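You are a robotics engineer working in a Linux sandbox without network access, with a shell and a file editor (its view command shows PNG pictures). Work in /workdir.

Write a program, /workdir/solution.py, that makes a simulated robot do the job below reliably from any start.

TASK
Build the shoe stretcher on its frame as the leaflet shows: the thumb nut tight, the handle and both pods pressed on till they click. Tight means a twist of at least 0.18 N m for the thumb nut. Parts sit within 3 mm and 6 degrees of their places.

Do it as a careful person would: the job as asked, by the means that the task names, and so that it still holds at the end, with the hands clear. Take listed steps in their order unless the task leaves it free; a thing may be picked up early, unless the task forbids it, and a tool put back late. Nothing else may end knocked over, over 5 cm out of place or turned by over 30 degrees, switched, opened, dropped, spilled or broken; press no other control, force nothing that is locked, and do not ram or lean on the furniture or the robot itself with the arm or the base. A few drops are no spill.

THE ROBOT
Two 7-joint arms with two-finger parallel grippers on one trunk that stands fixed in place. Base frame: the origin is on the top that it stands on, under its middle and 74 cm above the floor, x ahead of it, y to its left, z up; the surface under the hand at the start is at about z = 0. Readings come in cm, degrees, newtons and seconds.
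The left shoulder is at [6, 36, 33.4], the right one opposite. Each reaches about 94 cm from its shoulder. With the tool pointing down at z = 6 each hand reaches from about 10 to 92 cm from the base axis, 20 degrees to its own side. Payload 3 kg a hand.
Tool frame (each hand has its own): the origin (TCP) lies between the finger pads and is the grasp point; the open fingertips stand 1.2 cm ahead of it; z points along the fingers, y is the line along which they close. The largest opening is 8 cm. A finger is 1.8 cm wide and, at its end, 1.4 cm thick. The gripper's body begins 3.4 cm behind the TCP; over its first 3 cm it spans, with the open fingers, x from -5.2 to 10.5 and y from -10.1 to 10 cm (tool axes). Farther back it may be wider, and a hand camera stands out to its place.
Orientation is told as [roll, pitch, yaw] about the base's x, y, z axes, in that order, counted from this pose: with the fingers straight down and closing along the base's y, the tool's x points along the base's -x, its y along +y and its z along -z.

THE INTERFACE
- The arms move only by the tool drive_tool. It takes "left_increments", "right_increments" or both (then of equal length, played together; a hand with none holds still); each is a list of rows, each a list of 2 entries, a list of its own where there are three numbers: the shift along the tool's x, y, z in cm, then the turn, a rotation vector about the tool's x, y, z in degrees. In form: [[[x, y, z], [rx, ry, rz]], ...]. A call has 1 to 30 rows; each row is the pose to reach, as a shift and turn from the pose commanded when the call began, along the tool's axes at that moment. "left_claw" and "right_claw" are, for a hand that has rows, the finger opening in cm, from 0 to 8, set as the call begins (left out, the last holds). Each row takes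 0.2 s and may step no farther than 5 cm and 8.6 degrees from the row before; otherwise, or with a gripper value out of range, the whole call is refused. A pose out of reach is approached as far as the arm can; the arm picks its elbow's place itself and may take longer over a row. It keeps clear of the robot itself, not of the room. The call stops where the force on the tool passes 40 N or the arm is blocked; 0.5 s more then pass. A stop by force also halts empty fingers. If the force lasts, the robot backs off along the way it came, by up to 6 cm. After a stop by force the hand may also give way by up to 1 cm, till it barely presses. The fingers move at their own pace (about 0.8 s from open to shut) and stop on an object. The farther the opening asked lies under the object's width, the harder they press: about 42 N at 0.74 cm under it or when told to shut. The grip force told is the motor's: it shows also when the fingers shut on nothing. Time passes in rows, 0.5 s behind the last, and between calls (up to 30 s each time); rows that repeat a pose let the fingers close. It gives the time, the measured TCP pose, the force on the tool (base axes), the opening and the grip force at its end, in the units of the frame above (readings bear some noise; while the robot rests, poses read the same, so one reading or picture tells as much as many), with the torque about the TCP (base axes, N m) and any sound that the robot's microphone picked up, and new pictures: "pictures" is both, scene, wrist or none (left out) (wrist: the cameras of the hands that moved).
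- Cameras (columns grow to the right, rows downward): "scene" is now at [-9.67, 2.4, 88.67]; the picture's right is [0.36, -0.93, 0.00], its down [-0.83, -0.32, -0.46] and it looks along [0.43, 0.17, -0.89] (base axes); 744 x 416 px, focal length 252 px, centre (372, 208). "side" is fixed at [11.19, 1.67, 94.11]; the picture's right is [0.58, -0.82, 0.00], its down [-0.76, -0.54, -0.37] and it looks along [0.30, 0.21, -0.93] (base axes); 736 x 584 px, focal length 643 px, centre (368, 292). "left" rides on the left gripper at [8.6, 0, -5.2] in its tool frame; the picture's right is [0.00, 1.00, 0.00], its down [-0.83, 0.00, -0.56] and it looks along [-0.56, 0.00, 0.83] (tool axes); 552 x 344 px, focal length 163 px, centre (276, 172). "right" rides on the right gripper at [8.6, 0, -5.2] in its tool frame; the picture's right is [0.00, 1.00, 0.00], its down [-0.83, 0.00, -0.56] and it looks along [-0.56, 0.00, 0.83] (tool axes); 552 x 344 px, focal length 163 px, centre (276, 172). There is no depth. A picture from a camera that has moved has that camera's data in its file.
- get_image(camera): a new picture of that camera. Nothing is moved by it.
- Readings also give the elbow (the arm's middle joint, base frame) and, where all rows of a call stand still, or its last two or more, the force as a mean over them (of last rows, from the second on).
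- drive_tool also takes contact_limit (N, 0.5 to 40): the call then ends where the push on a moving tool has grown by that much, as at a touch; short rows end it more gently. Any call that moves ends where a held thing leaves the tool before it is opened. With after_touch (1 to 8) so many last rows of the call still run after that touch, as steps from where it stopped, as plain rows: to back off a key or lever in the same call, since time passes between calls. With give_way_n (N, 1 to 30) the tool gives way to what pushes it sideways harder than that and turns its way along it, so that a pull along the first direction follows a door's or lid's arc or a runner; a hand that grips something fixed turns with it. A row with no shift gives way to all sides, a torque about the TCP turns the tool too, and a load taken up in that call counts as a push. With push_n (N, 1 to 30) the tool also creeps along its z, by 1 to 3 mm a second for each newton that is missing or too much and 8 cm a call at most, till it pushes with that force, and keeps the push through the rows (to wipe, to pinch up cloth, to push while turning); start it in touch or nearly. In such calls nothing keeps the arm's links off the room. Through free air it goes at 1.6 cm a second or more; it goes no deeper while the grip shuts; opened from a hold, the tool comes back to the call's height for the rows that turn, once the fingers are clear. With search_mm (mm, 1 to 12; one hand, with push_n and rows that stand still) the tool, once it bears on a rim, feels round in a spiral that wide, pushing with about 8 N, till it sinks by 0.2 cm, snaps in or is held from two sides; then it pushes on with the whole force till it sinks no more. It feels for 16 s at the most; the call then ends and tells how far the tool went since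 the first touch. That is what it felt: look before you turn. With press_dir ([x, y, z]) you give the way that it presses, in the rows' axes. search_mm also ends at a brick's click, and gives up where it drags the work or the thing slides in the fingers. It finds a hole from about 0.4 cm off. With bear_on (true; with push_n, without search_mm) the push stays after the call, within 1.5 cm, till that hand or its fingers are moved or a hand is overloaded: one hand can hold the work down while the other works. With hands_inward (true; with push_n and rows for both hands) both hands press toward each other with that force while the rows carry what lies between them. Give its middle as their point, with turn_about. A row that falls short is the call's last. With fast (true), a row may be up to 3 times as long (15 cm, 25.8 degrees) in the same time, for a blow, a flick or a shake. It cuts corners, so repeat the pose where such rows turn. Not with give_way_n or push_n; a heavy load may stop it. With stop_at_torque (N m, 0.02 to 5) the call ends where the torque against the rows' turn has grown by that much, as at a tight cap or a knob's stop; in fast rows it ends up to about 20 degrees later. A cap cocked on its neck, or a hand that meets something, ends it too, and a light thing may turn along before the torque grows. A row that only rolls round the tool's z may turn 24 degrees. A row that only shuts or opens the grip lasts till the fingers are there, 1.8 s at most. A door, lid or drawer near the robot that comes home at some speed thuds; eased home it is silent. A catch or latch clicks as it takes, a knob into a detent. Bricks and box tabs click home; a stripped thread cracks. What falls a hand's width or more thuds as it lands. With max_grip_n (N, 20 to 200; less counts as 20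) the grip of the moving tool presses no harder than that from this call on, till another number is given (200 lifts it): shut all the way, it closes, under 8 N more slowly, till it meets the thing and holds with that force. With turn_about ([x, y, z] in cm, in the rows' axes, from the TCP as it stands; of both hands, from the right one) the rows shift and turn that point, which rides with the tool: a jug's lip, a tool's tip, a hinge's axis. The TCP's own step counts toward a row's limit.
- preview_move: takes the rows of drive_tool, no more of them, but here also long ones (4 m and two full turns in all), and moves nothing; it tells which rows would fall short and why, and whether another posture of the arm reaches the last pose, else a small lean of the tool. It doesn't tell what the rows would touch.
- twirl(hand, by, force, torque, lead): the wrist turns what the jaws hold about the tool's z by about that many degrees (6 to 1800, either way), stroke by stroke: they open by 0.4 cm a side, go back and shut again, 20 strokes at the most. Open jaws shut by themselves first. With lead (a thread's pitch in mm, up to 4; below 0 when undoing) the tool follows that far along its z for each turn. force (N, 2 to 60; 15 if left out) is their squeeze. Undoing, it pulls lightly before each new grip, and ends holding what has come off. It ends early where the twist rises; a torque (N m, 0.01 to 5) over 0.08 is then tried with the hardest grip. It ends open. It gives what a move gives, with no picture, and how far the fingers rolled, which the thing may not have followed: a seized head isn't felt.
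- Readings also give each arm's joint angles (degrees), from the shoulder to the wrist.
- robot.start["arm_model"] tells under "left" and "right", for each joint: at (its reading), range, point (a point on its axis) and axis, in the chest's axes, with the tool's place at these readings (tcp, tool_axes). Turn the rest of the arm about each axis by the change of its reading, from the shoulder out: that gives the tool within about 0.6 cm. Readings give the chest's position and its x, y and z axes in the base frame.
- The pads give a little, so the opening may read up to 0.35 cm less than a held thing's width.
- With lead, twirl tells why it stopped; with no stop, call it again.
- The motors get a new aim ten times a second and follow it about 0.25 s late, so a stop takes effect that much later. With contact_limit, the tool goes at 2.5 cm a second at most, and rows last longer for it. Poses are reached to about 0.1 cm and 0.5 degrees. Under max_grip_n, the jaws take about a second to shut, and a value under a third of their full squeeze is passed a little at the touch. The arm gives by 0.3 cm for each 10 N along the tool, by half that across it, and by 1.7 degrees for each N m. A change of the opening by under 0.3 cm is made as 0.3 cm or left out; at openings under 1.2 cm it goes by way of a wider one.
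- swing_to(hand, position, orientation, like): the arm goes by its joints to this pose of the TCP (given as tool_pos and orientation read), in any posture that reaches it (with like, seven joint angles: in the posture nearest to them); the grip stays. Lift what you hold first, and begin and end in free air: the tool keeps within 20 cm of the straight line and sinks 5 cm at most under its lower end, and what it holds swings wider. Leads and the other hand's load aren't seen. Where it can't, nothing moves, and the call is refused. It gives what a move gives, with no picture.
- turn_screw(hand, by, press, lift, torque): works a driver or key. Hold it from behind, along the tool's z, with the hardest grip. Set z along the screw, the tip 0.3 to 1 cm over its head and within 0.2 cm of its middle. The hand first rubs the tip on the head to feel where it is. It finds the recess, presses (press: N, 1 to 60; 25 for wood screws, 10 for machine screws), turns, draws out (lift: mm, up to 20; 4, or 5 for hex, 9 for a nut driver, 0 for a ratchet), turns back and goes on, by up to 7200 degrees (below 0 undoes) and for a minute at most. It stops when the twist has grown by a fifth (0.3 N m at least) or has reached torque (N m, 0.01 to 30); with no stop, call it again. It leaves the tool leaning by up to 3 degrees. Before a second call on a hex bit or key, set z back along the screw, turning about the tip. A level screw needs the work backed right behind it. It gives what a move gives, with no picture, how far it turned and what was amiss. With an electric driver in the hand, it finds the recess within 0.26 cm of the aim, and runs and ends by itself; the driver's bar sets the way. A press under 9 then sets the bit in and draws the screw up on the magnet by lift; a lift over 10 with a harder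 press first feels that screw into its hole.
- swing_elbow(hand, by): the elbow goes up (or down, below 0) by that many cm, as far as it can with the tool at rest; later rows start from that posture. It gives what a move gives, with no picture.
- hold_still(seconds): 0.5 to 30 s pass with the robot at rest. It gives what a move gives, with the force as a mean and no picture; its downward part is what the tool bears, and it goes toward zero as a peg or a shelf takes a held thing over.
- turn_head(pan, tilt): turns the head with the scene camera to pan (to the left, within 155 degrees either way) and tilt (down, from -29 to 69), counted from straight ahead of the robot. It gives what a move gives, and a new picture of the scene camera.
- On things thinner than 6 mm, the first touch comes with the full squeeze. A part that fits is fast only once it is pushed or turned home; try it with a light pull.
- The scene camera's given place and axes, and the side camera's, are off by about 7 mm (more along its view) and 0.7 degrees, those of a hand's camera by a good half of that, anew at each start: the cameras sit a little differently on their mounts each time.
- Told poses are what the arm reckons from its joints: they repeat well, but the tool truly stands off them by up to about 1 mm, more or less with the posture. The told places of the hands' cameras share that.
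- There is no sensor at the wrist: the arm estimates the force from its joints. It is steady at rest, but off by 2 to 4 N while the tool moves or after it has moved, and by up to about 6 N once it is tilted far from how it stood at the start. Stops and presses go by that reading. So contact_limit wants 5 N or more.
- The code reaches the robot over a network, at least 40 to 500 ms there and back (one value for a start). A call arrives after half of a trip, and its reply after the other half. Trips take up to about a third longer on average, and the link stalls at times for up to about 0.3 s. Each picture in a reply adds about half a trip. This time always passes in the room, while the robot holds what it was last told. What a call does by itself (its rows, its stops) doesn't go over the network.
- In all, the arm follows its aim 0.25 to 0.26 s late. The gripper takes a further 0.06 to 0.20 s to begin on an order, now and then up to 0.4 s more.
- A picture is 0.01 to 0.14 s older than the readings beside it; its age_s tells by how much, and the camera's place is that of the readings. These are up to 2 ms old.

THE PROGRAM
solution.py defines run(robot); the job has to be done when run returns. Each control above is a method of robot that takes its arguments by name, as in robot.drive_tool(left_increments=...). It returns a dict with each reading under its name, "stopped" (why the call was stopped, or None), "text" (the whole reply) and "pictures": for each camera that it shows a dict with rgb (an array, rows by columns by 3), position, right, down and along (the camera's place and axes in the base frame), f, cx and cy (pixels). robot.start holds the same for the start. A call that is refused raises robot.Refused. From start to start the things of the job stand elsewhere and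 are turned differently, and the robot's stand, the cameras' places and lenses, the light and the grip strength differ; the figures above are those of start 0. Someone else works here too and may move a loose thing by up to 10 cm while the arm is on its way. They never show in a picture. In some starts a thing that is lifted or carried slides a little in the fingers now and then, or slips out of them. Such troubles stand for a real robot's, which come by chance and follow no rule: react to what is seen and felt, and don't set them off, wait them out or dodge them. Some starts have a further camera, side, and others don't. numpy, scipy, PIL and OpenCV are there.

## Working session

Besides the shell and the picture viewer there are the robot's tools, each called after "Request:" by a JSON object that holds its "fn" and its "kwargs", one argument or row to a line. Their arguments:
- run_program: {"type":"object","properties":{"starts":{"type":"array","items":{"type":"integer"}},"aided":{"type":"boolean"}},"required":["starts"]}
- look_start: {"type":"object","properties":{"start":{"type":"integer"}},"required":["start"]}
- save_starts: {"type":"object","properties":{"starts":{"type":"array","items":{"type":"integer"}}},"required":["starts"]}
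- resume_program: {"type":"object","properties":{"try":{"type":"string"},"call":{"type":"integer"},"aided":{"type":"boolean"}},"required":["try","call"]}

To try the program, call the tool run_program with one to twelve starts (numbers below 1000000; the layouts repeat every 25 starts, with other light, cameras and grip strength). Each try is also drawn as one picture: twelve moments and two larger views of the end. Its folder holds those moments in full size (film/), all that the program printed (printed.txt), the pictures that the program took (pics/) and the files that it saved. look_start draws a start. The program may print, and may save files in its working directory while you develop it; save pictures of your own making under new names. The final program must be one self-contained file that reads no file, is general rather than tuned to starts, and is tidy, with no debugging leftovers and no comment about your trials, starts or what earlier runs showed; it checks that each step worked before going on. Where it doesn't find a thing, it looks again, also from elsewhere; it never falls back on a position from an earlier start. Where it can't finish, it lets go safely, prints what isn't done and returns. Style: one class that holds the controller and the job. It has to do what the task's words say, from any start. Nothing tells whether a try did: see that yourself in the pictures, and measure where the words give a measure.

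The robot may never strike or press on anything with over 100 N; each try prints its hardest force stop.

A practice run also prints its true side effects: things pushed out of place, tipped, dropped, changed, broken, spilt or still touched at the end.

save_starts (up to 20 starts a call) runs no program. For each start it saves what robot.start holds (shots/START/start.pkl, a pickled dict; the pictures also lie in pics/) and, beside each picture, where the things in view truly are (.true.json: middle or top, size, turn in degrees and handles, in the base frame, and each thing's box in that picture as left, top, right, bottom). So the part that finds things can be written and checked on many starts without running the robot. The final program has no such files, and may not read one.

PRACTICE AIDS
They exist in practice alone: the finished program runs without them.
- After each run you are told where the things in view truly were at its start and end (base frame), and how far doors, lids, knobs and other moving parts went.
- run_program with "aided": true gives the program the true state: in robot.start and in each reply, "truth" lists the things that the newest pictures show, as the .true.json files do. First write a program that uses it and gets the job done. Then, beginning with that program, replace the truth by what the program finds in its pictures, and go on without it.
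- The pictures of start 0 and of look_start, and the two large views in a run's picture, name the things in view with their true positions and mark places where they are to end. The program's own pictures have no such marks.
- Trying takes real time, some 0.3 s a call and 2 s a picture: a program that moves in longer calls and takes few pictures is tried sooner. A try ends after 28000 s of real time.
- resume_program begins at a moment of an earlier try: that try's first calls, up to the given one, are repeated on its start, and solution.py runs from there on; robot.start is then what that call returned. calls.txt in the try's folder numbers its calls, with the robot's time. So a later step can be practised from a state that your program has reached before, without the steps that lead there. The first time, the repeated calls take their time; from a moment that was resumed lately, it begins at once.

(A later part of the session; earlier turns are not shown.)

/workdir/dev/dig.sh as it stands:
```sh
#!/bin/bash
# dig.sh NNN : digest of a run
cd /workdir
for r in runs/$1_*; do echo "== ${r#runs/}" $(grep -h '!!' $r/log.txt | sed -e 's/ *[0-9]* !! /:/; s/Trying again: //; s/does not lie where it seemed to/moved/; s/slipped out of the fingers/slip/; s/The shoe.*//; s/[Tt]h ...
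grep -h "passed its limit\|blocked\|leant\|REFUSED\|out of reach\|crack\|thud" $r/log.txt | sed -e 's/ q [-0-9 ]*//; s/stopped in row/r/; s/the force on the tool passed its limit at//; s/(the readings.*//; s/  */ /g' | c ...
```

Request:
{"fn": "run_program", "kwargs": {
  "starts": [412,413,414,415,416,417,418,419,420,421,423,424],
  "aided": false
}}

```text
start 412: the program ran to its end; ended at 688 s after 301 calls; force stops 0; side effects: none; picture: runs/037_start412/film.png
truly, at the start (base frame, cm): left toe half middle [43.7, -5.9, 2.2], turned -88.0 degrees; right toe half middle [22.6, -1.4, 2.2], turned -117.0 degrees; heel block middle [35.2, 34.7, 2.2], turned -174.0 degrees; cone spindle middle [20.0, 17.1, 2.6], turned 76.0 degrees; knurled wheel middle [47.4, 28.6, 3.4], turned 95.0 degrees; yoke plate middle [48.0, 22.3, 1.8], turned -85.0 degrees; thumb nut middle [31.0, 27.3, 0.7], turned -150.0 degrees; stretcher handle middle [23.3, 30.4, 2.6], turned 76.0 degrees; white bunion pod middle [32.4, -7.5, 0.8], turned -106.0 degrees; blue bunion pod middle [38.0, 28.6, 0.8], turned 7.0 degrees; leaflet middle [64.6, 12.0, 13.3], turned -90.0 degrees; stretcher frame middle [36.5, 9.8, 4.0], turned -90.0 degrees; fittings board middle [48.4, 18.7, 1.0], turned -85.0 degrees; rubber top piece middle [45.0, -23.0, 0.4], turned -80.0 degrees; wing nut middle [52.3, -25.2, 1.2], turned -90.0 degrees; pale lift middle [36.3, -23.0, 0.4], turned -95.0 degrees
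truly, at the end (base frame, cm): left toe half middle [38.8, 3.3, 3.6], turned -90.0 degrees; right toe half middle [34.3, 3.2, 3.6], turned -90.0 degrees; heel block middle [36.5, 17.0, 3.6], turned -90.0 degrees; cone spindle middle [36.6, 16.0, 3.8], turned 179.0 degrees; knurled wheel middle [36.6, 22.0, 3.7], turned 179.0 degrees; yoke plate middle [36.6, 6.5, 5.9], turned -90.0 degrees; thumb nut middle [36.6, 5.5, 6.8], turned -172.0 degrees; stretcher handle middle [36.7, 25.3, 3.8], turned 179.0 degrees; white bunion pod middle [39.0, 2.3, 4.3], turned -69.0 degrees; blue bunion pod middle [34.1, 1.3, 4.0], turned -141.0 degrees; stretcher frame middle [36.6, 9.7, 4.0], turned -90.0 degrees; fittings board middle [48.4, 18.7, 1.0], turned -85.0 degrees; spindle rest middle [20.9, 20.6, 1.2], turned -104.0 degrees; pale lift middle [36.3, -23.0, 0.4], turned -95.0 degrees; dark lift middle [27.5, -22.9, 0.4], turned -83.0 degrees; leaflet middle [64.6, 12.0, 13.3], turned -90.0 degrees
301 The shoe stretcher is built.

start 413: the program ran to its end; ended at 1216 s after 421 calls; force stops 0; side effects: none; picture: runs/037_start413/film.png
truly, at the start (base frame, cm): left toe half middle [43.1, -5.1, 2.2], turned -90.0 degrees; right toe half middle [19.9, -4.6, 2.2], turned -100.0 degrees; heel block middle [34.6, 28.9, 2.2], turned -138.0 degrees; cone spindle middle [17.4, 14.8, 2.6], turned 66.0 degrees; knurled wheel middle [43.6, 33.3, 3.4], turned 101.0 degrees; yoke plate middle [44.8, 27.1, 1.8], turned -79.0 degrees; thumb nut middle [41.5, 40.4, 0.7], turned -81.0 degrees; stretcher handle middle [23.1, 27.3, 2.6], turned 66.0 degrees; white bunion pod middle [54.4, 36.0, 0.8], turned 7.0 degrees; blue bunion pod middle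 [62.1, 38.3, 0.8], turned -135.0 degrees; leaflet middle [64.6, 12.0, 13.3], turned -90.0 degrees; stretcher frame middle [36.5, 9.8, 4.0], turned -90.0 degrees; fittings board middle [45.5, 23.5, 1.0], turned -79.0 degrees; green strap middle [43.5, 56.5, 0.4]; green strap end middle [33.7, 56.6, 0.6], turned -90.0 degrees; green strap end middle [53.3, 56.6, 0.6], turned -90.0 degrees
truly, at the end (base frame, cm): left toe half middle [38.7, 3.3, 3.6], turned -90.0 degrees; right toe half middle [34.2, 3.3, 3.6], turned -90.0 degrees; heel block middle [36.4, 17.0, 3.6], turned -90.0 degrees; cone spindle middle [36.4, 16.1, 3.8], turned 1.0 degrees; knurled wheel middle [36.3, 21.9, 3.7], turned 1.0 degrees; yoke plate middle [36.4, 6.6, 5.9], turned -90.0 degrees; thumb nut middle [36.4, 5.5, 6.8], turned 127.0 degrees; stretcher handle middle [36.3, 25.3, 3.8], turned 180.0 degrees; white bunion pod middle [38.9, 2.3, 4.3], turned -72.0 degrees; blue bunion pod middle [34.0, 1.3, 4.0], turned -122.0 degrees; stretcher frame middle [36.4, 9.7, 4.0], turned -90.0 degrees; spindle rest middle [19.0, 18.1, 1.2], turned -114.0 degrees; pale lift middle [36.4, -23.0, 0.4], turned -95.0 degrees; fittings board middle [45.4, 23.5, 1.0], turned -79.0 degrees; dark lift middle [27.5, -22.9, 0.4], turned -83.0 degrees; leaflet middle [64.6, 12.0, 13.3], turned -90.0 degrees
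421 The shoe stretcher is built.

start 414: the program ran to its end; ended at 922 s after 358 calls; force stops 0; side effects: none; picture: runs/037_start414/film.png
truly, at the start (base frame, cm): left toe half middle [48.3, -4.2, 2.2], turned -77.0 degrees; right toe half middle [17.5, 2.8, 2.2], turned -78.0 degrees; heel block middle [52.6, 43.9, 2.2], turned -37.0 degrees; cone spindle middle [25.4, 19.8, 2.6], turned 89.0 degrees; knurled wheel middle [49.2, 34.2, 3.4], turned 79.0 degrees; yoke plate middle [48.0, 28.0, 1.8], turned -101.0 degrees; thumb nut middle [46.3, 8.3, 0.7], turned -88.0 degrees; stretcher handle middle [25.8, 33.6, 2.6], turned 89.0 degrees; white bunion pod middle [31.8, 15.1, 0.8], turned -134.0 degrees; blue bunion pod middle [12.4, 13.9, 0.8], turned -59.0 degrees; leaflet middle [64.6, 17.0, 13.3], turned -90.0 degrees; green strap middle [43.5, 61.5, 0.4]; green strap end middle [53.3, 61.6, 0.6], turned -90.0 degrees; green strap end middle [33.7, 61.6, 0.6], turned -90.0 degrees; red strap middle [43.5, 67.6, 0.4]; wing nut middle [52.3, -20.1, 1.2], turned -90.0 degrees
truly, at the end (base frame, cm): left toe half middle [38.7, 8.4, 3.6], turned -90.0 degrees; right toe half middle [34.2, 8.4, 3.6], turned -90.0 degrees; heel block middle [36.4, 22.1, 3.6], turned -90.0 degrees; cone spindle middle [36.4, 21.2, 3.8], turned -180.0 degrees; knurled wheel middle [36.4, 27.0, 3.7], turned 1.0 degrees; yoke plate middle [36.5, 11.7, 5.9], turned -90.0 degrees; thumb nut middle [36.4, 10.6, 6.8], turned -117.0 degrees; stretcher handle middle [36.4, 30.4, 3.8], turned -180.0 degrees; white bunion pod middle [38.9, 7.4, 4.3], turned 114.0 degrees; blue bunion pod middle [34.0, 6.4, 4.0], turned -153.0 degrees; stretcher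 frame middle [36.4, 14.8, 4.0], turned -90.0 degrees; spindle rest middle [25.6, 23.3, 1.2], turned -91.0 degrees; fittings board middle [47.2, 24.4, 1.0], turned -101.0 degrees; pale lift middle [36.4, -18.0, 0.4], turned -95.0 degrees; dark lift middle [27.5, -17.9, 0.4], turned -83.0 degrees; leaflet middle [64.6, 17.0, 13.3], turned -90.0 degrees
156 the yoke slipped out of the fingers.
358 The shoe stretcher is built.

start 415: the program ran to its end; ended at 840 s after 321 calls; force stops 0; side effects: none; picture: runs/037_start415/film.png
truly, at the start (base frame, cm): left toe half middle [48.2, -9.7, 2.2], turned -90.0 degrees; right toe half middle [22.0, -6.9, 2.2], turned -89.0 degrees; heel block middle [34.5, 35.4, 2.2], turned -118.0 degrees; cone spindle middle [22.2, 14.1, 2.6], turned 98.0 degrees; knurled wheel middle [48.5, 28.5, 3.4], turned 90.0 degrees; yoke plate middle [48.5, 22.2, 1.8], turned -90.0 degrees; thumb nut middle [30.3, 3.1, 0.7], turned -25.0 degrees; stretcher handle middle [20.3, 27.7, 2.6], turned 98.0 degrees; white bunion pod middle [52.5, 16.0, 0.8], turned 149.0 degrees; blue bunion pod middle [37.7, 26.5, 0.8], turned 154.0 degrees; green strap end middle [53.3, 56.6, 0.6], turned -90.0 degrees; green strap middle [43.5, 56.5, 0.4]; leaflet middle [64.6, 12.0, 13.3], turned -90.0 degrees; red strap end middle [51.4, 62.6, 0.6], turned -90.0 degrees; fittings board middle [48.5, 18.5, 1.0], turned -90.0 degrees; red strap middle [43.5, 62.6, 0.4]
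truly, at the end (base frame, cm): left toe half middle [38.8, 3.3, 3.6], turned -90.0 degrees; right toe half middle [34.2, 3.3, 3.6], turned -90.0 degrees; heel block middle [36.5, 17.0, 3.6], turned -90.0 degrees; cone spindle middle [36.5, 16.1, 3.8], turned 179.0 degrees; knurled wheel middle [36.6, 21.9, 3.7], turned 0.0 degrees; yoke plate middle [36.5, 6.6, 5.9], turned -91.0 degrees; thumb nut middle [36.5, 5.6, 6.8], turned -92.0 degrees; stretcher handle middle [36.7, 25.3, 3.8], turned 179.0 degrees; white bunion pod middle [39.0, 2.4, 4.3], turned -63.0 degrees; blue bunion pod middle [34.0, 1.3, 4.0], turned -139.0 degrees; stretcher frame middle [36.5, 9.7, 4.0], turned -90.0 degrees; spindle rest middle [21.8, 17.7, 1.2], turned -82.0 degrees; fittings board middle [48.5, 18.5, 1.0], turned -90.0 degrees; pale lift middle [36.3, -23.0, 0.4], turned -95.0 degrees; dark lift middle [27.5, -22.9, 0.4], turned -83.0 degrees; leaflet middle [64.6, 12.0, 13.3], turned -90.0 degrees
175 the nut slipped out of the fingers.
321 The shoe stretcher is built.

start 416: the program ran to its end; ended at 803 s after 329 calls; force stops 0; side effects: none; picture: runs/037_start416/film.png
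truly, at the start (base frame, cm): left toe half middle [48.8, -0.8, 2.2], turned -115.0 degrees; right toe half middle [20.4, 8.8, 2.2], turned -70.0 degrees; heel block middle [39.0, 39.9, 2.2], turned 16.0 degrees; cone spindle middle [23.0, 27.8, 2.6], turned 108.0 degrees; knurled wheel middle [48.9, 37.6, 3.4], turned 84.0 degrees; yoke plate middle [49.0, 31.2, 1.8], turned -89.0 degrees; thumb nut middle [33.5, 2.4, 0.7], turned -153.0 degrees; stretcher handle middle [18.7, 40.9, 2.6], turned 108.0 degrees; white bunion pod middle [41.5, 31.1, 0.8], turned -117.0 degrees; blue bunion pod middle [49.5, 44.8, 0.8], turned -91.0 degrees; green strap end middle [33.7, 66.6, 0.6], turned -90.0 degrees; green strap middle [43.5, 66.5, 0.4]; red strap end middle [35.6, 72.6, 0.6], turned -90.0 degrees; red strap middle [43.5, 72.6, 0.4]; leaflet middle [64.6, 22.0, 13.3], turned -90.0 degrees; green strap end middle [53.3, 66.6, 0.6], turned -90.0 degrees
truly, at the end (base frame, cm): left toe half middle [38.8, 13.3, 3.6], turned -90.0 degrees; right toe half middle [34.2, 13.3, 3.6], turned -90.0 degrees; heel block middle [36.5, 26.9, 3.6], turned -90.0 degrees; cone spindle middle [36.6, 26.0, 3.8], turned 0.0 degrees; knurled wheel middle [36.6, 31.9, 3.7], turned 0.0 degrees; yoke plate middle [36.5, 16.6, 5.9], turned -90.0 degrees; thumb nut middle [36.5, 15.5, 6.8], turned 172.0 degrees; stretcher handle middle [36.6, 35.3, 3.8], turned 180.0 degrees; white bunion pod middle [39.0, 12.3, 4.3], turned -78.0 degrees; blue bunion pod middle [34.0, 11.3, 4.0], turned -55.0 degrees; stretcher frame middle [36.5, 19.7, 4.0], turned -90.0 degrees; fittings board middle [49.1, 27.6, 1.0], turned -89.0 degrees; pale lift middle [36.4, -13.0, 0.4], turned -95.0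 degrees; spindle rest middle [21.9, 31.2, 1.2], turned -72.0 degrees; dark lift middle [27.5, -12.9, 0.4], turned -83.0 degrees; leaflet middle [64.6, 22.0, 13.3], turned -90.0 degrees
329 The shoe stretcher is built.

start 417: the program ran to its end; ended at 855 s after 317 calls; force stops 0; side effects: none; picture: runs/037_start417/film.png
truly, at the start (base frame, cm): left toe half middle [49.6, -4.7, 2.2], turned -105.0 degrees; right toe half middle [25.7, 1.6, 2.2], turned -97.0 degrees; heel block middle [39.1, 33.7, 2.2], turned 124.0 degrees; cone spindle middle [27.0, 22.1, 2.6], turned 99.0 degrees; knurled wheel middle [49.3, 27.6, 3.4], turned 93.0 degrees; yoke plate middle [49.6, 21.2, 1.8], turned -87.0 degrees; thumb nut middle [54.0, 43.0, 0.7], turned 42.0 degrees; stretcher handle middle [24.8, 35.6, 2.6], turned 99.0 degrees; white bunion pod middle [41.5, 26.9, 0.8], turned 137.0 degrees; blue bunion pod middle [31.4, 9.2, 0.8], turned 120.0 degrees; leaflet middle [64.6, 12.0, 13.3], turned -90.0 degrees; green strap end middle [33.7, 56.6, 0.6], turned -90.0 degrees; green strap middle [43.5, 56.5, 0.4]; red strap end middle [35.6, 62.6, 0.6], turned -90.0 degrees; green strap end middle [53.3, 56.6, 0.6], turned -90.0 degrees; red strap middle [43.5, 62.6, 0.4]
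truly, at the end (base frame, cm): left toe half middle [38.8, 3.3, 3.6], turned -90.0 degrees; right toe half middle [34.2, 3.3, 3.6], turned -90.0 degrees; heel block middle [36.4, 17.0, 3.6], turned -90.0 degrees; cone spindle middle [36.4, 16.1, 3.8], turned -180.0 degrees; knurled wheel middle [36.4, 21.9, 3.7], turned 1.0 degrees; yoke plate middle [36.5, 6.6, 5.9], turned -90.0 degrees; thumb nut middle [36.5, 5.5, 6.8], turned -22.0 degrees; stretcher handle middle [36.3, 25.3, 3.8], turned -180.0 degrees; white bunion pod middle [39.0, 2.4, 4.3], turned -78.0 degrees; blue bunion pod middle [34.0, 1.4, 4.0], turned -139.0 degrees; stretcher frame middle [36.5, 9.7, 4.0], turned -90.0 degrees; fittings board middle [49.8, 17.6, 1.0], turned -87.0 degrees; pale lift middle [36.3, -23.0, 0.4], turned -95.0 degrees; dark lift middle [27.5, -22.9, 0.4], turned -83.0 degrees; spindle rest middle [26.4, 25.6, 1.2], turned -81.0 degrees; leaflet middle [64.6, 12.0, 13.3], turned -90.0 degrees
317 The shoe stretcher is built.

start 418: the program ran to its end; ended at 896 s after 389 calls; force stops 0; side effects: none; picture: runs/037_start418/film.png
truly, at the start (base frame, cm): left toe half middle [50.4, -2.0, 2.2], turned -101.0 degrees; right toe half middle [26.8, -1.4, 2.2], turned -64.0 degrees; heel block middle [51.9, 39.7, 2.2], turned -166.0 degrees; cone spindle middle [27.7, 20.5, 2.6], turned 98.0 degrees; knurled wheel middle [50.1, 29.7, 3.4], turned 90.0 degrees; yoke plate middle [50.1, 23.3, 1.8], turned -90.0 degrees; thumb nut middle [41.7, 33.4, 0.7], turned -71.0 degrees; stretcher handle middle [25.8, 34.1, 2.6], turned 98.0 degrees; white bunion pod middle [16.6, 9.8, 0.8], turned -8.0 degrees; blue bunion pod middle [34.2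, 29.5, 0.8], turned 93.0 degrees; leaflet middle [64.6, 12.0, 13.3], turned -90.0 degrees; green strap end middle [33.7, 56.6, 0.6], turned -90.0 degrees; green strap middle [43.5, 56.5, 0.4]; red strap end middle [35.6, 62.6, 0.6], turned -90.0 degrees; red strap middle [43.5, 62.6, 0.4]; green strap end middle [53.3, 56.6, 0.6], turned -90.0 degrees
truly, at the end (base frame, cm): left toe half middle [38.8, 3.4, 3.6], turned -90.0 degrees; right toe half middle [34.2, 3.3, 3.6], turned -90.0 degrees; heel block middle [36.5, 17.0, 3.6], turned -90.0 degrees; cone spindle middle [36.6, 16.1, 3.8], turned 0.0 degrees; knurled wheel middle [36.6, 22.0, 3.7], turned 0.0 degrees; yoke plate middle [36.5, 6.6, 5.9], turned -90.0 degrees; thumb nut middle [36.5, 5.6, 6.8], turned -75.0 degrees; stretcher handle middle [36.6, 25.4, 3.8], turned 180.0 degrees; white bunion pod middle [38.9, 2.4, 4.3], turned -52.0 degrees; blue bunion pod middle [34.0, 1.4, 4.0], turned -151.0 degrees; stretcher frame middle [36.5, 9.7, 4.0], turned -90.0 degrees; spindle rest middle [27.2, 24.0, 1.2], turned -82.0 degrees; pale lift middle [36.4, -23.0, 0.4], turned -95.0 degrees; fittings board middle [50.1, 19.7, 1.0], turned -90.0 degrees; dark lift middle [27.5, -22.9, 0.4], turned -83.0 degrees; leaflet middle [64.6, 12.0, 13.3], turned -90.0 degrees
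79 the right half slipped out of the fingers.
171 the heel slipped out of the fingers.
228 the nut slipped out of the fingers.
389 The shoe stretcher is built.

start 419: the program ran to its end; ended at 884 s after 361 calls; force stops 0; side effects: none; picture: runs/037_start419/film.png
truly, at the start (base frame, cm): left toe half middle [43.0, -11.1, 2.2], turned -91.0 degrees; right toe half middle [27.4, -6.3, 2.2], turned -73.0 degrees; heel block middle [31.8, 27.8, 2.2], turned 144.0 degrees; cone spindle middle [20.2, 18.0, 2.6], turned 79.0 degrees; knurled wheel middle [48.8, 27.7, 3.4], turned 91.0 degrees; yoke plate middle [48.9, 21.4, 1.8], turned -89.0 degrees; thumb nut middle [40.7, 26.1, 0.7], turned 148.0 degrees; stretcher handle middle [22.8, 31.5, 2.6], turned 79.0 degrees; white bunion pod middle [29.8, 11.3, 0.8], turned 34.0 degrees; blue bunion pod middle [30.1, 35.4, 0.8], turned 113.0 degrees; leaflet middle [64.6, 12.0, 13.3], turned -90.0 degrees; green strap middle [43.5, 56.5, 0.4]; fittings board middle [48.9, 17.7, 1.0], turned -89.0 degrees; green strap end middle [33.7, 56.6, 0.6], turned -90.0 degrees; green strap end middle [53.3, 56.6, 0.6], turned -90.0 degrees; red strap middle [43.5, 62.6, 0.4]
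truly, at the end (base frame, cm): left toe half middle [38.8, 3.3, 3.6], turned -90.0 degrees; right toe half middle [34.1, 3.3, 3.6], turned -90.0 degrees; heel block middle [36.4, 17.0, 3.6], turned -90.0 degrees; cone spindle middle [36.4, 16.0, 3.8], turned 1.0 degrees; knurled wheel middle [36.4, 21.9, 3.7], turned 0.0 degrees; yoke plate middle [36.5, 6.6, 5.9], turned -90.0 degrees; thumb nut middle [36.4, 5.5, 6.8], turned 110.0 degrees; stretcher handle middle [36.4, 25.3, 3.8], turned -180.0 degrees; white bunion pod middle [39.0, 2.3, 4.3], turned -59.0 degrees; blue bunion pod middle [33.9, 1.3, 4.0], turned -149.0 degrees; stretcher frame middle [36.4, 9.7, 4.0], turned -90.0 degrees; fittings board middle [48.9, 17.7, 1.0], turned -89.0 degrees; pale lift middle [36.4, -23.0, 0.4], turned -95.0 degrees; spindle rest middle [20.8, 21.5, 1.2], turned -101.0 degrees; dark lift middle [27.5, -22.9, 0.4], turned -83.0 degrees; leaflet middle [64.6, 12.0, 13.3], turned -90.0 degrees
47 the left half slipped out of the fingers.
361 The shoe stretcher is built.

start 420: the program ran to its end; ended at 939 s after 322 calls; force stops 1, the hardest at 43 N; side effects: none; picture: runs/037_start420/film.png
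truly, at the start (base frame, cm): left toe half middle [49.8, 15.0, 2.2], turned -96.0 degrees; right toe half middle [15.1, 20.7, 2.2], turned -82.0 degrees; heel block middle [37.7, 53.1, 2.2], turned 73.0 degrees; cone spindle middle [22.1, 39.3, 2.6], turned 96.0 degrees; knurled wheel middle [49.0, 48.0, 3.4], turned 92.0 degrees; yoke plate middle [49.2, 41.6, 1.8], turned -88.0 degrees; thumb nut middle [34.8, 8.5, 0.7], turned -17.0 degrees; stretcher handle middle [20.7, 53.0, 2.6], turned 96.0 degrees; white bunion pod middle [21.3, 61.0, 0.8], turned -31.0 degrees; blue bunion pod middle [49.4, 55.3, 0.8], turned -52.0 degrees; wing nut middle [52.3, -5.2, 1.2], turned -90.0 degrees; green strap end middle [33.7, 76.6, 0.6], turned -90.0 degrees; leaflet middle [64.6, -23.0, 13.3], turned -90.0 degrees; rubber top piece middle [45.0, -3.0, 0.4], turned -80.0 degrees; red strap end middle [35.6, 82.6, 0.6], turned -90.0 degrees; green strap middle [43.5, 76.5, 0.4]
truly, at the end (base frame, cm): left toe half middle [38.8, 23.3, 3.6], turned -90.0 degrees; right toe half middle [34.2, 23.3, 3.6], turned -90.0 degrees; heel block middle [36.4, 36.9, 3.6], turned -90.0 degrees; cone spindle middle [36.5, 36.0, 3.8], turned 180.0 degrees; knurled wheel middle [36.5, 41.9, 3.7], turned 0.0 degrees; yoke plate middle [36.5, 26.6, 5.9], turned -90.0 degrees; thumb nut middle [36.5, 25.5, 6.8], turned -92.0 degrees; stretcher handle middle [36.5, 45.3, 3.8], turned 2.0 degrees; white bunion pod middle [39.0, 22.4, 4.3], turned -60.0 degrees; blue bunion pod middle [34.0, 21.3, 4.0], turned -123.0 degrees; stretcher frame middle [36.5, 29.7, 4.0], turned -90.0 degrees; leaflet middle [64.6, 32.0, 13.3], turned -90.0 degrees; pale lift middle [36.3, -3.0, 0.4],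 turned -95.0 degrees; rubber top piece middle [45.0, -3.0, 0.4], turned -80.0 degrees; fittings board middle [49.4, 38.0, 1.0], turned -89.0 degrees; dark lift middle [27.5, -2.9, 0.4], turned -83.0 degrees
322 The shoe stretcher is built.

start 421: the program ran to its end; ended at 726 s after 304 calls; force stops 0; side effects: none; picture: runs/037_start421/film.png
truly, at the start (base frame, cm): left toe half middle [48.9, -10.9, 2.2], turned -78.0 degrees; right toe half middle [28.4, -8.5, 2.2], turned -72.0 degrees; heel block middle [30.2, 39.6, 2.2], turned -100.0 degrees; cone spindle middle [26.0, 15.8, 2.6], turned 90.0 degrees; knurled wheel middle [44.0, 32.0, 3.4], turned 100.0 degrees; yoke plate middle [45.1, 25.7, 1.8], turned -80.0 degrees; thumb nut middle [48.6, 5.2, 0.7], turned 165.0 degrees; stretcher handle middle [26.0, 29.6, 2.6], turned 90.0 degrees; white bunion pod middle [20.1, 3.3, 0.8], turned -22.0 degrees; blue bunion pod middle [37.2, 31.7, 0.8], turned -54.0 degrees; leaflet middle [64.6, 12.0, 13.3], turned -90.0 degrees; green strap end middle [53.3, 56.6, 0.6], turned -90.0 degrees; green strap middle [43.5, 56.5, 0.4]; wing nut middle [52.3, -25.2, 1.2], turned -90.0 degrees; red strap end middle [51.4, 62.6, 0.6], turned -90.0 degrees; rubber top piece middle [45.0, -23.0, 0.4], turned -80.0 degrees
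truly, at the end (base frame, cm): left toe half middle [38.8, 3.3, 3.6], turned -90.0 degrees; right toe half middle [34.2, 3.4, 3.6], turned -90.0 degrees; heel block middle [36.5, 16.9, 3.6], turned -90.0 degrees; cone spindle middle [36.5, 16.1, 3.8], turned 0.0 degrees; knurled wheel middle [36.5, 21.9, 3.7], turned 1.0 degrees; yoke plate middle [36.5, 6.5, 5.9], turned -90.0 degrees; thumb nut middle [36.5, 5.6, 6.8], turned 101.0 degrees; stretcher handle middle [36.5, 25.3, 3.8], turned 180.0 degrees; white bunion pod middle [39.0, 2.4, 4.3], turned -75.0 degrees; blue bunion pod middle [34.0, 1.4, 4.0], turned -139.0 degrees; stretcher frame middle [36.5, 9.7, 4.0], turned -90.0 degrees; spindle rest middle [26.0, 19.4, 1.2], turned -90.0 degrees; fittings board middle [45.7, 22.1, 1.0], turned -80.0 degrees; pale lift middle [36.3, -23.0, 0.4], turned -95.0 degrees; dark lift middle [27.5, -22.9, 0.4], turned -83.0 degrees; leaflet middle [64.6, 12.0, 13.3], turned -90.0 degrees
304 The shoe stretcher is built.

start 423: the program ran to its end; ended at 1006 s after 381 calls; force stops 0; side effects: none; picture: runs/037_start423/film.png
truly, at the start (base frame, cm): left toe half middle [51.5, -0.5, 2.2], turned -88.0 degrees; right toe half middle [29.1, 0.9, 2.2], turned -84.0 degrees; heel block middle [36.2, 40.9, 2.2], turned 44.0 degrees; cone spindle middle [22.9, 20.9, 2.6], turned 104.0 degrees; knurled wheel middle [45.7, 33.7, 3.4], turned 92.0 degrees; yoke plate middle [45.9, 27.4, 1.8], turned -88.0 degrees; thumb nut middle [33.2, 49.8, 0.7], turned 44.0 degrees; stretcher handle middle [19.5, 34.2, 2.6], turned 104.0 degrees; white bunion pod middle [30.4, 30.0, 0.8], turned -79.0 degrees; blue bunion pod middle [37.5,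 -4.5, 0.8], turned 110.0 degrees; leaflet middle [64.6, 17.0, 13.3], turned -90.0 degrees; green strap end middle [33.7, 61.6, 0.6], turned -90.0 degrees; green strap middle [43.5, 61.5, 0.4]; red strap end middle [35.6, 67.6, 0.6], turned -90.0 degrees; red strap middle [43.5, 67.6, 0.4]; green strap end middle [53.3, 61.6, 0.6], turned -90.0 degrees
truly, at the end (base frame, cm): left toe half middle [38.8, 8.3, 3.6], turned -90.0 degrees; right toe half middle [34.3, 8.3, 3.6], turned -90.0 degrees; heel block middle [36.5, 22.0, 3.6], turned -90.0 degrees; cone spindle middle [36.6, 21.0, 3.8], turned 179.0 degrees; knurled wheel middle [36.6, 26.9, 3.7], turned 1.0 degrees; yoke plate middle [36.5, 11.6, 5.9], turned -91.0 degrees; thumb nut middle [36.5, 10.5, 6.8], turned 46.0 degrees; stretcher handle middle [36.6, 30.3, 3.8], turned 179.0 degrees; white bunion pod middle [39.0, 7.3, 4.3], turned -77.0 degrees; blue bunion pod middle [34.1, 6.3, 4.0], turned -107.0 degrees; stretcher frame middle [36.6, 14.7, 4.0], turned -90.0 degrees; fittings board middle [46.0, 23.7, 1.0], turned -88.0 degrees; spindle rest middle [22.0, 24.4, 1.2], turned -76.0 degrees; pale lift middle [36.4, -18.0, 0.4], turned -95.0 degrees; dark lift middle [27.5, -17.9, 0.4], turned -83.0 degrees; leaflet middle [64.6, 17.0, 13.3], turned -90.0 degrees
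381 The shoe stretcher is built.

start 424: the program ran to its end; ended at 980 s after 354 calls; force stops 0; side effects: none; picture: runs/037_start424/film.png
truly, at the start (base frame, cm): left toe half middle [52.3, 25.9, 2.2], turned -90.0 degrees; right toe half middle [30.2, 20.9, 2.2], turned -90.0 degrees; heel block middle [10.4, 65.6, 2.2], turned 64.0 degrees; cone spindle middle [20.9, 44.4, 2.6], turned 96.0 degrees; knurled wheel middle [47.2, 57.5, 3.4], turned 98.0 degrees; yoke plate middle [48.0, 51.2, 1.8], turned -82.0 degrees; thumb nut middle [38.0, 66.0, 0.7], turned 145.0 degrees; stretcher handle middle [19.4, 58.0, 2.6], turned 96.0 degrees; white bunion pod middle [27.4, 54.7, 0.8], turned -3.0 degrees; blue bunion pod middle [43.7, 15.9, 0.8], turned 30.0 degrees; wing nut middle [52.3, 4.9, 1.2], turned -90.0 degrees; rubber top piece middle [44.9, 7.0, 0.4], turned -80.0 degrees; pale lift middle [36.3, 7.0, 0.4], turned -95.0 degrees; leaflet middle [64.6, -13.0, 13.3], turned -90.0 degrees; wooden caul middle [46.2, -13.0, 1.8], turned -90.0 degrees; pressure bar middle [52.3, -13.0, 1.6], turned -90.0 degrees
truly, at the end (base frame, cm): left toe half middle [38.8, 33.4, 3.6], turned -90.0 degrees; right toe half middle [34.2, 33.3, 3.6], turned -90.0 degrees; heel block middle [10.4, 65.6, 2.2], turned 64.0 degrees; cone spindle middle [36.5, 46.2, 3.8], turned -180.0 degrees; knurled wheel middle [47.2, 57.5, 3.4], turned 98.0 degrees; yoke plate middle [48.0, 51.2, 1.8], turned -82.0 degrees; thumb nut middle [38.0, 66.0, 0.7], turned 145.0 degrees; stretcher handle middle [19.4, 58.0, 2.6], turned 96.0 degrees; white bunion pod middle [28.0, 63.6, 0.8], turned 90.0 degrees; blue bunion pod middle [43.7, 15.9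, 0.8], turned 30.0 degrees; pale lift middle [36.3, 7.0, 0.4], turned -95.0 degrees; rubber top piece middle [44.9, 7.0, 0.4], turned -80.0 degrees; dark lift middle [27.5, 7.1, 0.4], turned -83.0 degrees; wing nut middle [52.3, 4.9, 1.2], turned -90.0 degrees; oxblood lift middle [25.7, -0.8, 0.4], turned -80.0 degrees; stretcher frame middle [36.5, 39.8, 4.0], turned -90.0 degrees
353 Stopped: the heel could not be mounted.
354 Not done: heel, yoke, nut, wheel, handle, white pod, blue pod.
```

```bash
cd /workdir; dev/dig.sh 037 | cut -c1-330; grep -n "PLAN\|!!\|SEE heel" runs/037_start424/log.txt | cut -c1-190 | head -90
```

```text
== 037_start412 41:left half moved. 301: cpu 142 | tw 7.8 TQ 12:2
== 037_start413 63:white pod was not found. 81:blue pod did not come between fingers. 91:no way to a pose was found. 228:nut does not show on its seat. 398:blue pod moved. 421: cpu 603 | tw 7.81 720:6 7.87 TQ 183:4
== 037_start414 37:white pod moved. 156:yoke slip. 358: cpu 253 | tw 7.86 TQ 45:2
== 037_start415 175:nut slip. 321: cpu 202 | tw 7.97 TQ 337:4
175 356 . L drive incr=12 > [25.29, -2.49, 14.58] [0.2, -14.4, -0.2] F [0.6, -0.1, 1.3] o 0.0STOP r 8 (left hand): the held thing left the tool; the commanded pose is now the {'heard': 'thud
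== 037_start416 329: cpu 204 | tw 7.71 TQ 52:2
== 037_start417 317: cpu 414 | tw 7.85 TQ 61:2
== 037_start418 79:right half slip. 171:heel slip. 228:nut slip. 389: cpu 211 | tw 7.94 TQ 456:5
356 843 swing_to REFUSED it found no way there; nothing moved
358 844 swing_to REFUSED it found no way there; nothing moved
== 037_start419 47:left half slip. 361: cpu 276 | tw 7.9 TQ 373:7
== 037_start420 129:heel moved. 275:blue pod moved. 278:blue pod moved. 280:blue pod moved. 322: cpu 231 | tw 7.75 TQ 473:8
319 934 . L drive incr=15 push=30 pres=[-0.0, 0.0, 1.0] > [34.08, 21.3, 6.45] [-0.2, 0.0, -120.3] F [0.9, 1.2, 1.6] o 0.0STOP r 3 (left hand): 43 N 
== 037_start421 38:left half moved. 304: cpu 185 | tw 7.91 TQ 217:4
257 624 . L drive incr=4 > [40.77, -2.21, 5.9] [-9.0, 83.3, -75.2] F [1.0, -0.2, 5.1] o 2.17{'left hand out of reach, approached as far as the arm can': 'row 4 (row 4: the arm is stretched; 
== 037_start423 202:nut moved. 381: cpu 393 | tw 7.88 TQ 21:2
== 037_start424 51:heel was not found. 87:heel was not found. 130:heel was not found. 162:heel was not found. 293:no way to a pose was found. 297:no way to a pose was found. 301:no way to a pose was found. 305:no way to a pose was found. 309:no way to a pose was found. 313:no way to a pose was found. 317:no way to a pose was fou
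19: 21    34 SEE heel 0.68 [48.41 46.56  2.19] hd -83 up [-0.  0.  1.] 9 
20: 21    34 SEE heel 0.68 [48.61 46.24  2.2 ] hd -178 up [-0. -0.  1.] 9 
21: 21    34 SEE heel 0.70 [48.43 46.52  2.2 ] hd -84 up [-0.  0.  1.] 9 
30: 28    74 SEE heel 0.90 [48.95 45.5   2.2 ] hd -2 up [-0.  0.  1.] 2 
32: 30    80 SEE heel 1.00 [49.65 45.39  1.93] hd 104 up [-0.65 -0.75  0.11] 3 
34: 32    90 SEE heel 1.09 [49.56 46.27  1.98] hd -83 up [-0.03  0.99  0.15] 4 
47: 51   139 SEE heel 0.92 [49.32 45.49  2.2 ] hd -79 up [-0. -0.  1.] 11 
48: 51   139 SEE heel 0.94 [49.07 45.79  2.2 ] hd 16 up [-0. -0.  1.] 11 
49: 51   139 SEE heel 1.33 [50.09 44.52  2.9 ] hd 146 up [-0.96 -0.17  0.21] 11 
50: 51   139 SEE heel 1.24 [49.98 44.7   2.65] hd 113 up [-0.81 -0.55  0.19] 11 
51: 51   139 !! Trying again: the heel was not found.
54: 55   167 SEE heel 1.16 [50.19 44.37  3.06] hd 137 up [-0.94 -0.25  0.22] 2 
57: 58   177 SEE heel 1.08 [50.16 44.42  3.06] hd 153 up [-0.96 -0.15  0.23] 3 
59: 60   186 SEE heel 1.12 [48.65 45.83  2.38] hd 9 up [-0.93 -0.01 -0.36] 4 
79: 87   249 SEE heel 0.99 [50.23 44.58  3.1 ] hd 155 up [-0.96 -0.15  0.25] 12 
80: 87   249 SEE heel 0.99 [50.23 44.58  3.1 ] hd 155 up [-0.96 -0.15  0.25] 12 
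81: 87   249 SEE heel 1.41 [54.4  69.06  6.55] hd 90 up [ 0.4  -0.92 -0.02] 12 
82: 87   249 SEE heel 0.99 [50.23 44.58  3.1 ] hd 155 up [-0.96 -0.15  0.25] 12 
83: 87   249 !! Trying again: the heel was not found.
87: 92   280 SEE heel 1.05 [52.14 57.07  2.2 ] hd -13 up [0. 0. 1.] 2 
90: 95   289 SEE heel 1.11 [39.02 70.91  6.8 ] hd -108 up [-0.57  0.8   0.19] 3 
92: 97   299 SEE heel 1.00 [59.88 68.41  3.07] hd 21 up [ 0.19 -0.62 -0.76] 4 
118:130   374 SEE heel 1.30 [51.82 44.38  2.2 ] hd -0 up [0. 0. 1.] 12 
119:130   374 SEE heel 1.32 [51.83 45.44  2.2 ] hd 0 up [ 0. -0.  1.] 12 
120:130   374 SEE heel 1.37 [51.22 44.45  3.25] hd -164 up [-0.91  0.05  0.41] 12 
121:130   374 SEE heel 1.44 [51.3  44.76  3.4 ] hd 176 up [-0.91 -0.08  0.42] 12 
122:130   374 !! Trying again: the heel was not found.
126:135   404 SEE heel 1.10 [49.52 37.98  2.2 ] hd -82 up [0. 0. 1.] 2 
129:138   413 SEE heel 0.98 [48.86 45.42  0.76] hd 89 up [ 0.2   0.75 -0.63] 3 
131:140   421 SEE heel 1.02 [49.15 45.27  1.87] hd 97 up [-0.81  0.09 -0.58] 4 
147:162   473 SEE heel 0.92 [48.65 45.4   2.2 ] hd 5 up [0. 0. 1.] 11 
148:162   473 SEE heel 0.90 [49.07 45.45  2.2 ] hd 109 up [0. 0. 1.] 11 
149:162   473 SEE heel 1.44 [52.51 69.5   7.26] hd 90 up [ 0.33 -0.94  0.07] 11 
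150:162   473 SEE heel 1.43 [55.4  69.34  7.7 ] hd 90 up [ 0.33  0.1  -0.94] 11 
151:162   473 !! Trying again: the heel was not found.
152:162   473 PLAN nut left mount c0.5 take [37.92 66.02  1.49] 0,0,109 put [36.48 35.61  7.6 ] 0,0,105 w3.6 n23 2.0s
153:162   473 PLAN nut None 2.0s
154:162   473 PLAN white pod left stage c15.3 take [27.69 54.61  1.58] 0,15,-5 put [25.56 67.    1.57] 0,15,0 w2.6 n19 24.6s
155:162   473 PLAN white pod left stage c13.1 take [28.53 54.54  1.52] 0,12,-5 put [29.16 63.5   1.51] 0,12,0 w2.8 n18 27.4s
170:176   530 PLAN blue pod left mount c5.4 take [44.69 16.5   1.56] 0,-16,-150 put [33.61 30.75  5.23] 0,74,-120 w2.8 n30 0.7s
171:176   530 PLAN blue pod None 0.7s
172:176   530 PLAN left half left shove c11.6 take [54.89 25.98  3.87] 0,-15,0 put [45.89 25.98  3.87] 0,-15,0 w4.9 n12 17.6s
189:193   582 PLAN left half left mount c2.4 take [46.39 24.58  2.2 ] 0,-15,-80 put [38.85 32.17  6.5 ] 0,-15,-90 w5.5 n17 0.4s
214:217   615 PLAN right half left mount c3.5 take [30.14 19.69  2.22] 0,15,-89 put [34.08 32.17  6.49] 0,15,-90 w5.5 n18 1.1s
235:237   646 PLAN spindle left mount c14.6 take [21.03 47.04  3.35] -31,-13,-76 put [36.43 48.88  4.61] 0,-15,-90 w2.3 n18 11.1s
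257:260   692 SEE heel 1.36 [55.67 72.15  2.2 ] hd 90 up [ 0. -0.  1.] 2 
259:262   698 SEE heel 1.24 [38.26 74.41  8.19] hd -40 up [ 0.09  0.16 -0.98] 3 
261:264   706 SEE heel 1.16 [64.61 73.01  4.36] hd -179 up [-0.93  0.38  0.05] 4 
281:289   757 SEE heel 0.96 [20.48 46.3   2.2 ] hd -174 up [0. 0. 1.] 10 
282:289   757 SEE heel 1.13 [64.37 72.31  2.2 ] hd 94 up [-0. -0.  1.] 10 
283:289   757 SEE heel 1.38 [32.74 31.02  7.78] hd 80 up [0.04 0.98 0.18] 10 
284:289   757 PLAN heel left stage c11.9 take [34.99 30.81  8.21] -4,-49,173 put [32.53 18.5   4.49] 0,30,-90 w7.3 n37 5.3s
289:293   779 !! Trying again: no way to a pose was found.
290:293   779 PLAN heel left stage c12.7 take [34.99 30.81  8.21] 4,49,-7 put [32.86 18.31  4.49] 0,-30,-150 w7.3 n41 7.5s
295:297   793 !! Trying again: no way to a pose was found.
296:297   793 PLAN heel left stage c14.9 take [34.99 30.81  8.21] -4,-49,173 put [32.53 18.5   4.49] 0,30,-90 w7.3 n37 6.9s
301:301   807 !! Trying again: no way to a pose was found.
302:301   807 PLAN heel left stage c15.7 take [34.99 30.81  8.21] 4,49,-7 put [32.86 18.31  4.49] 0,-30,-150 w7.3 n41 7.1s
307:305   821 !! Trying again: no way to a pose was found.
308:305   821 PLAN heel left stage c17.9 take [34.99 30.81  8.21] -4,-49,173 put [32.53 18.5   4.49] 0,30,-90 w7.3 n37 6.3s
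313:309   834 !! Trying again: no way to a pose was found.
314:309   834 PLAN heel left stage c18.7 take [34.99 30.81  8.21] 4,49,-7 put [32.86 18.31  4.49] 0,-30,-150 w7.3 n41 7.8s
319:313   849 !! Trying again: no way to a pose was found.
320:313   849 PLAN heel left stage c20.9 take [34.99 30.81  8.21] -4,-49,173 put [32.53 18.5   4.49] 0,30,-90 w7.3 n37 5.6s
325:317   861 !! Trying again: no way to a pose was found.
326:317   861 PLAN heel left stage c21.7 take [34.99 30.81  8.21] 4,49,-7 put [32.86 18.31  4.49] 0,-30,-150 w7.3 n41 7.4s
331:321   876 !! Trying again: no way to a pose was found.
332:321   876 PLAN heel left stage c23.9 take [34.99 30.81  8.21] -4,-49,173 put [32.53 18.5   4.49] 0,30,-90 w7.3 n37 5.9s
337:325   888 !! Trying again: no way to a pose was found.
338:325   888 PLAN heel left stage c24.7 take [34.99 30.81  8.21] 4,49,-7 put [32.86 18.31  4.49] 0,-30,-150 w7.3 n41 6.7s
343:329   902 !! Trying again: no way to a pose was found.
344:329   902 PLAN heel left stage c26.9 take [34.99 30.81  8.21] -4,-49,173 put [32.53 18.5   4.49] 0,30,-90 w7.3 n37 5.2s
349:333   914 !! Trying again: no way to a pose was found.
350:333   914 PLAN heel left stage c27.7 take [34.99 30.81  8.21] 4,49,-7 put [32.86 18.31  4.49] 0,-30,-150 w7.3 n41 7.4s
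355:337   928 !! Trying again: no way to a pose was found.
356:337   928 PLAN heel left stage c29.9 take [34.99 30.81  8.21] -4,-49,173 put [32.53 18.5   4.49] 0,30,-90 w7.3 n37 5.7s
361:341   940 !! Trying again: no way to a pose was found.
362:341   940 PLAN heel left stage c30.7 take [34.99 30.81  8.21] 4,49,-7 put [32.86 18.31  4.49] 0,-30,-150 w7.3 n41 6.3s
367:345   953 !! Trying again: no way to a pose was found.
368:345   953 PLAN heel left stage c32.9 take [34.99 30.81  8.21] -4,-49,173 put [32.53 18.5   4.49] 0,30,-90 w7.3 n37 5.0s
373:349   965 !! Trying again: no way to a pose was found.
374:349   965 PLAN heel left stage c33.7 take [34.99 30.81  8.21] 4,49,-7 put [32.86 18.31  4.49] 0,-30,-150 w7.3 n41 6.9s
379:353   978 !! Trying again: no way to a pose was found.
380:353   978 !! Stopped: the heel could not be mounted.
382:354   980 !! Not done: heel, yoke, nut, wheel, handle, white pod, blue pod.
```

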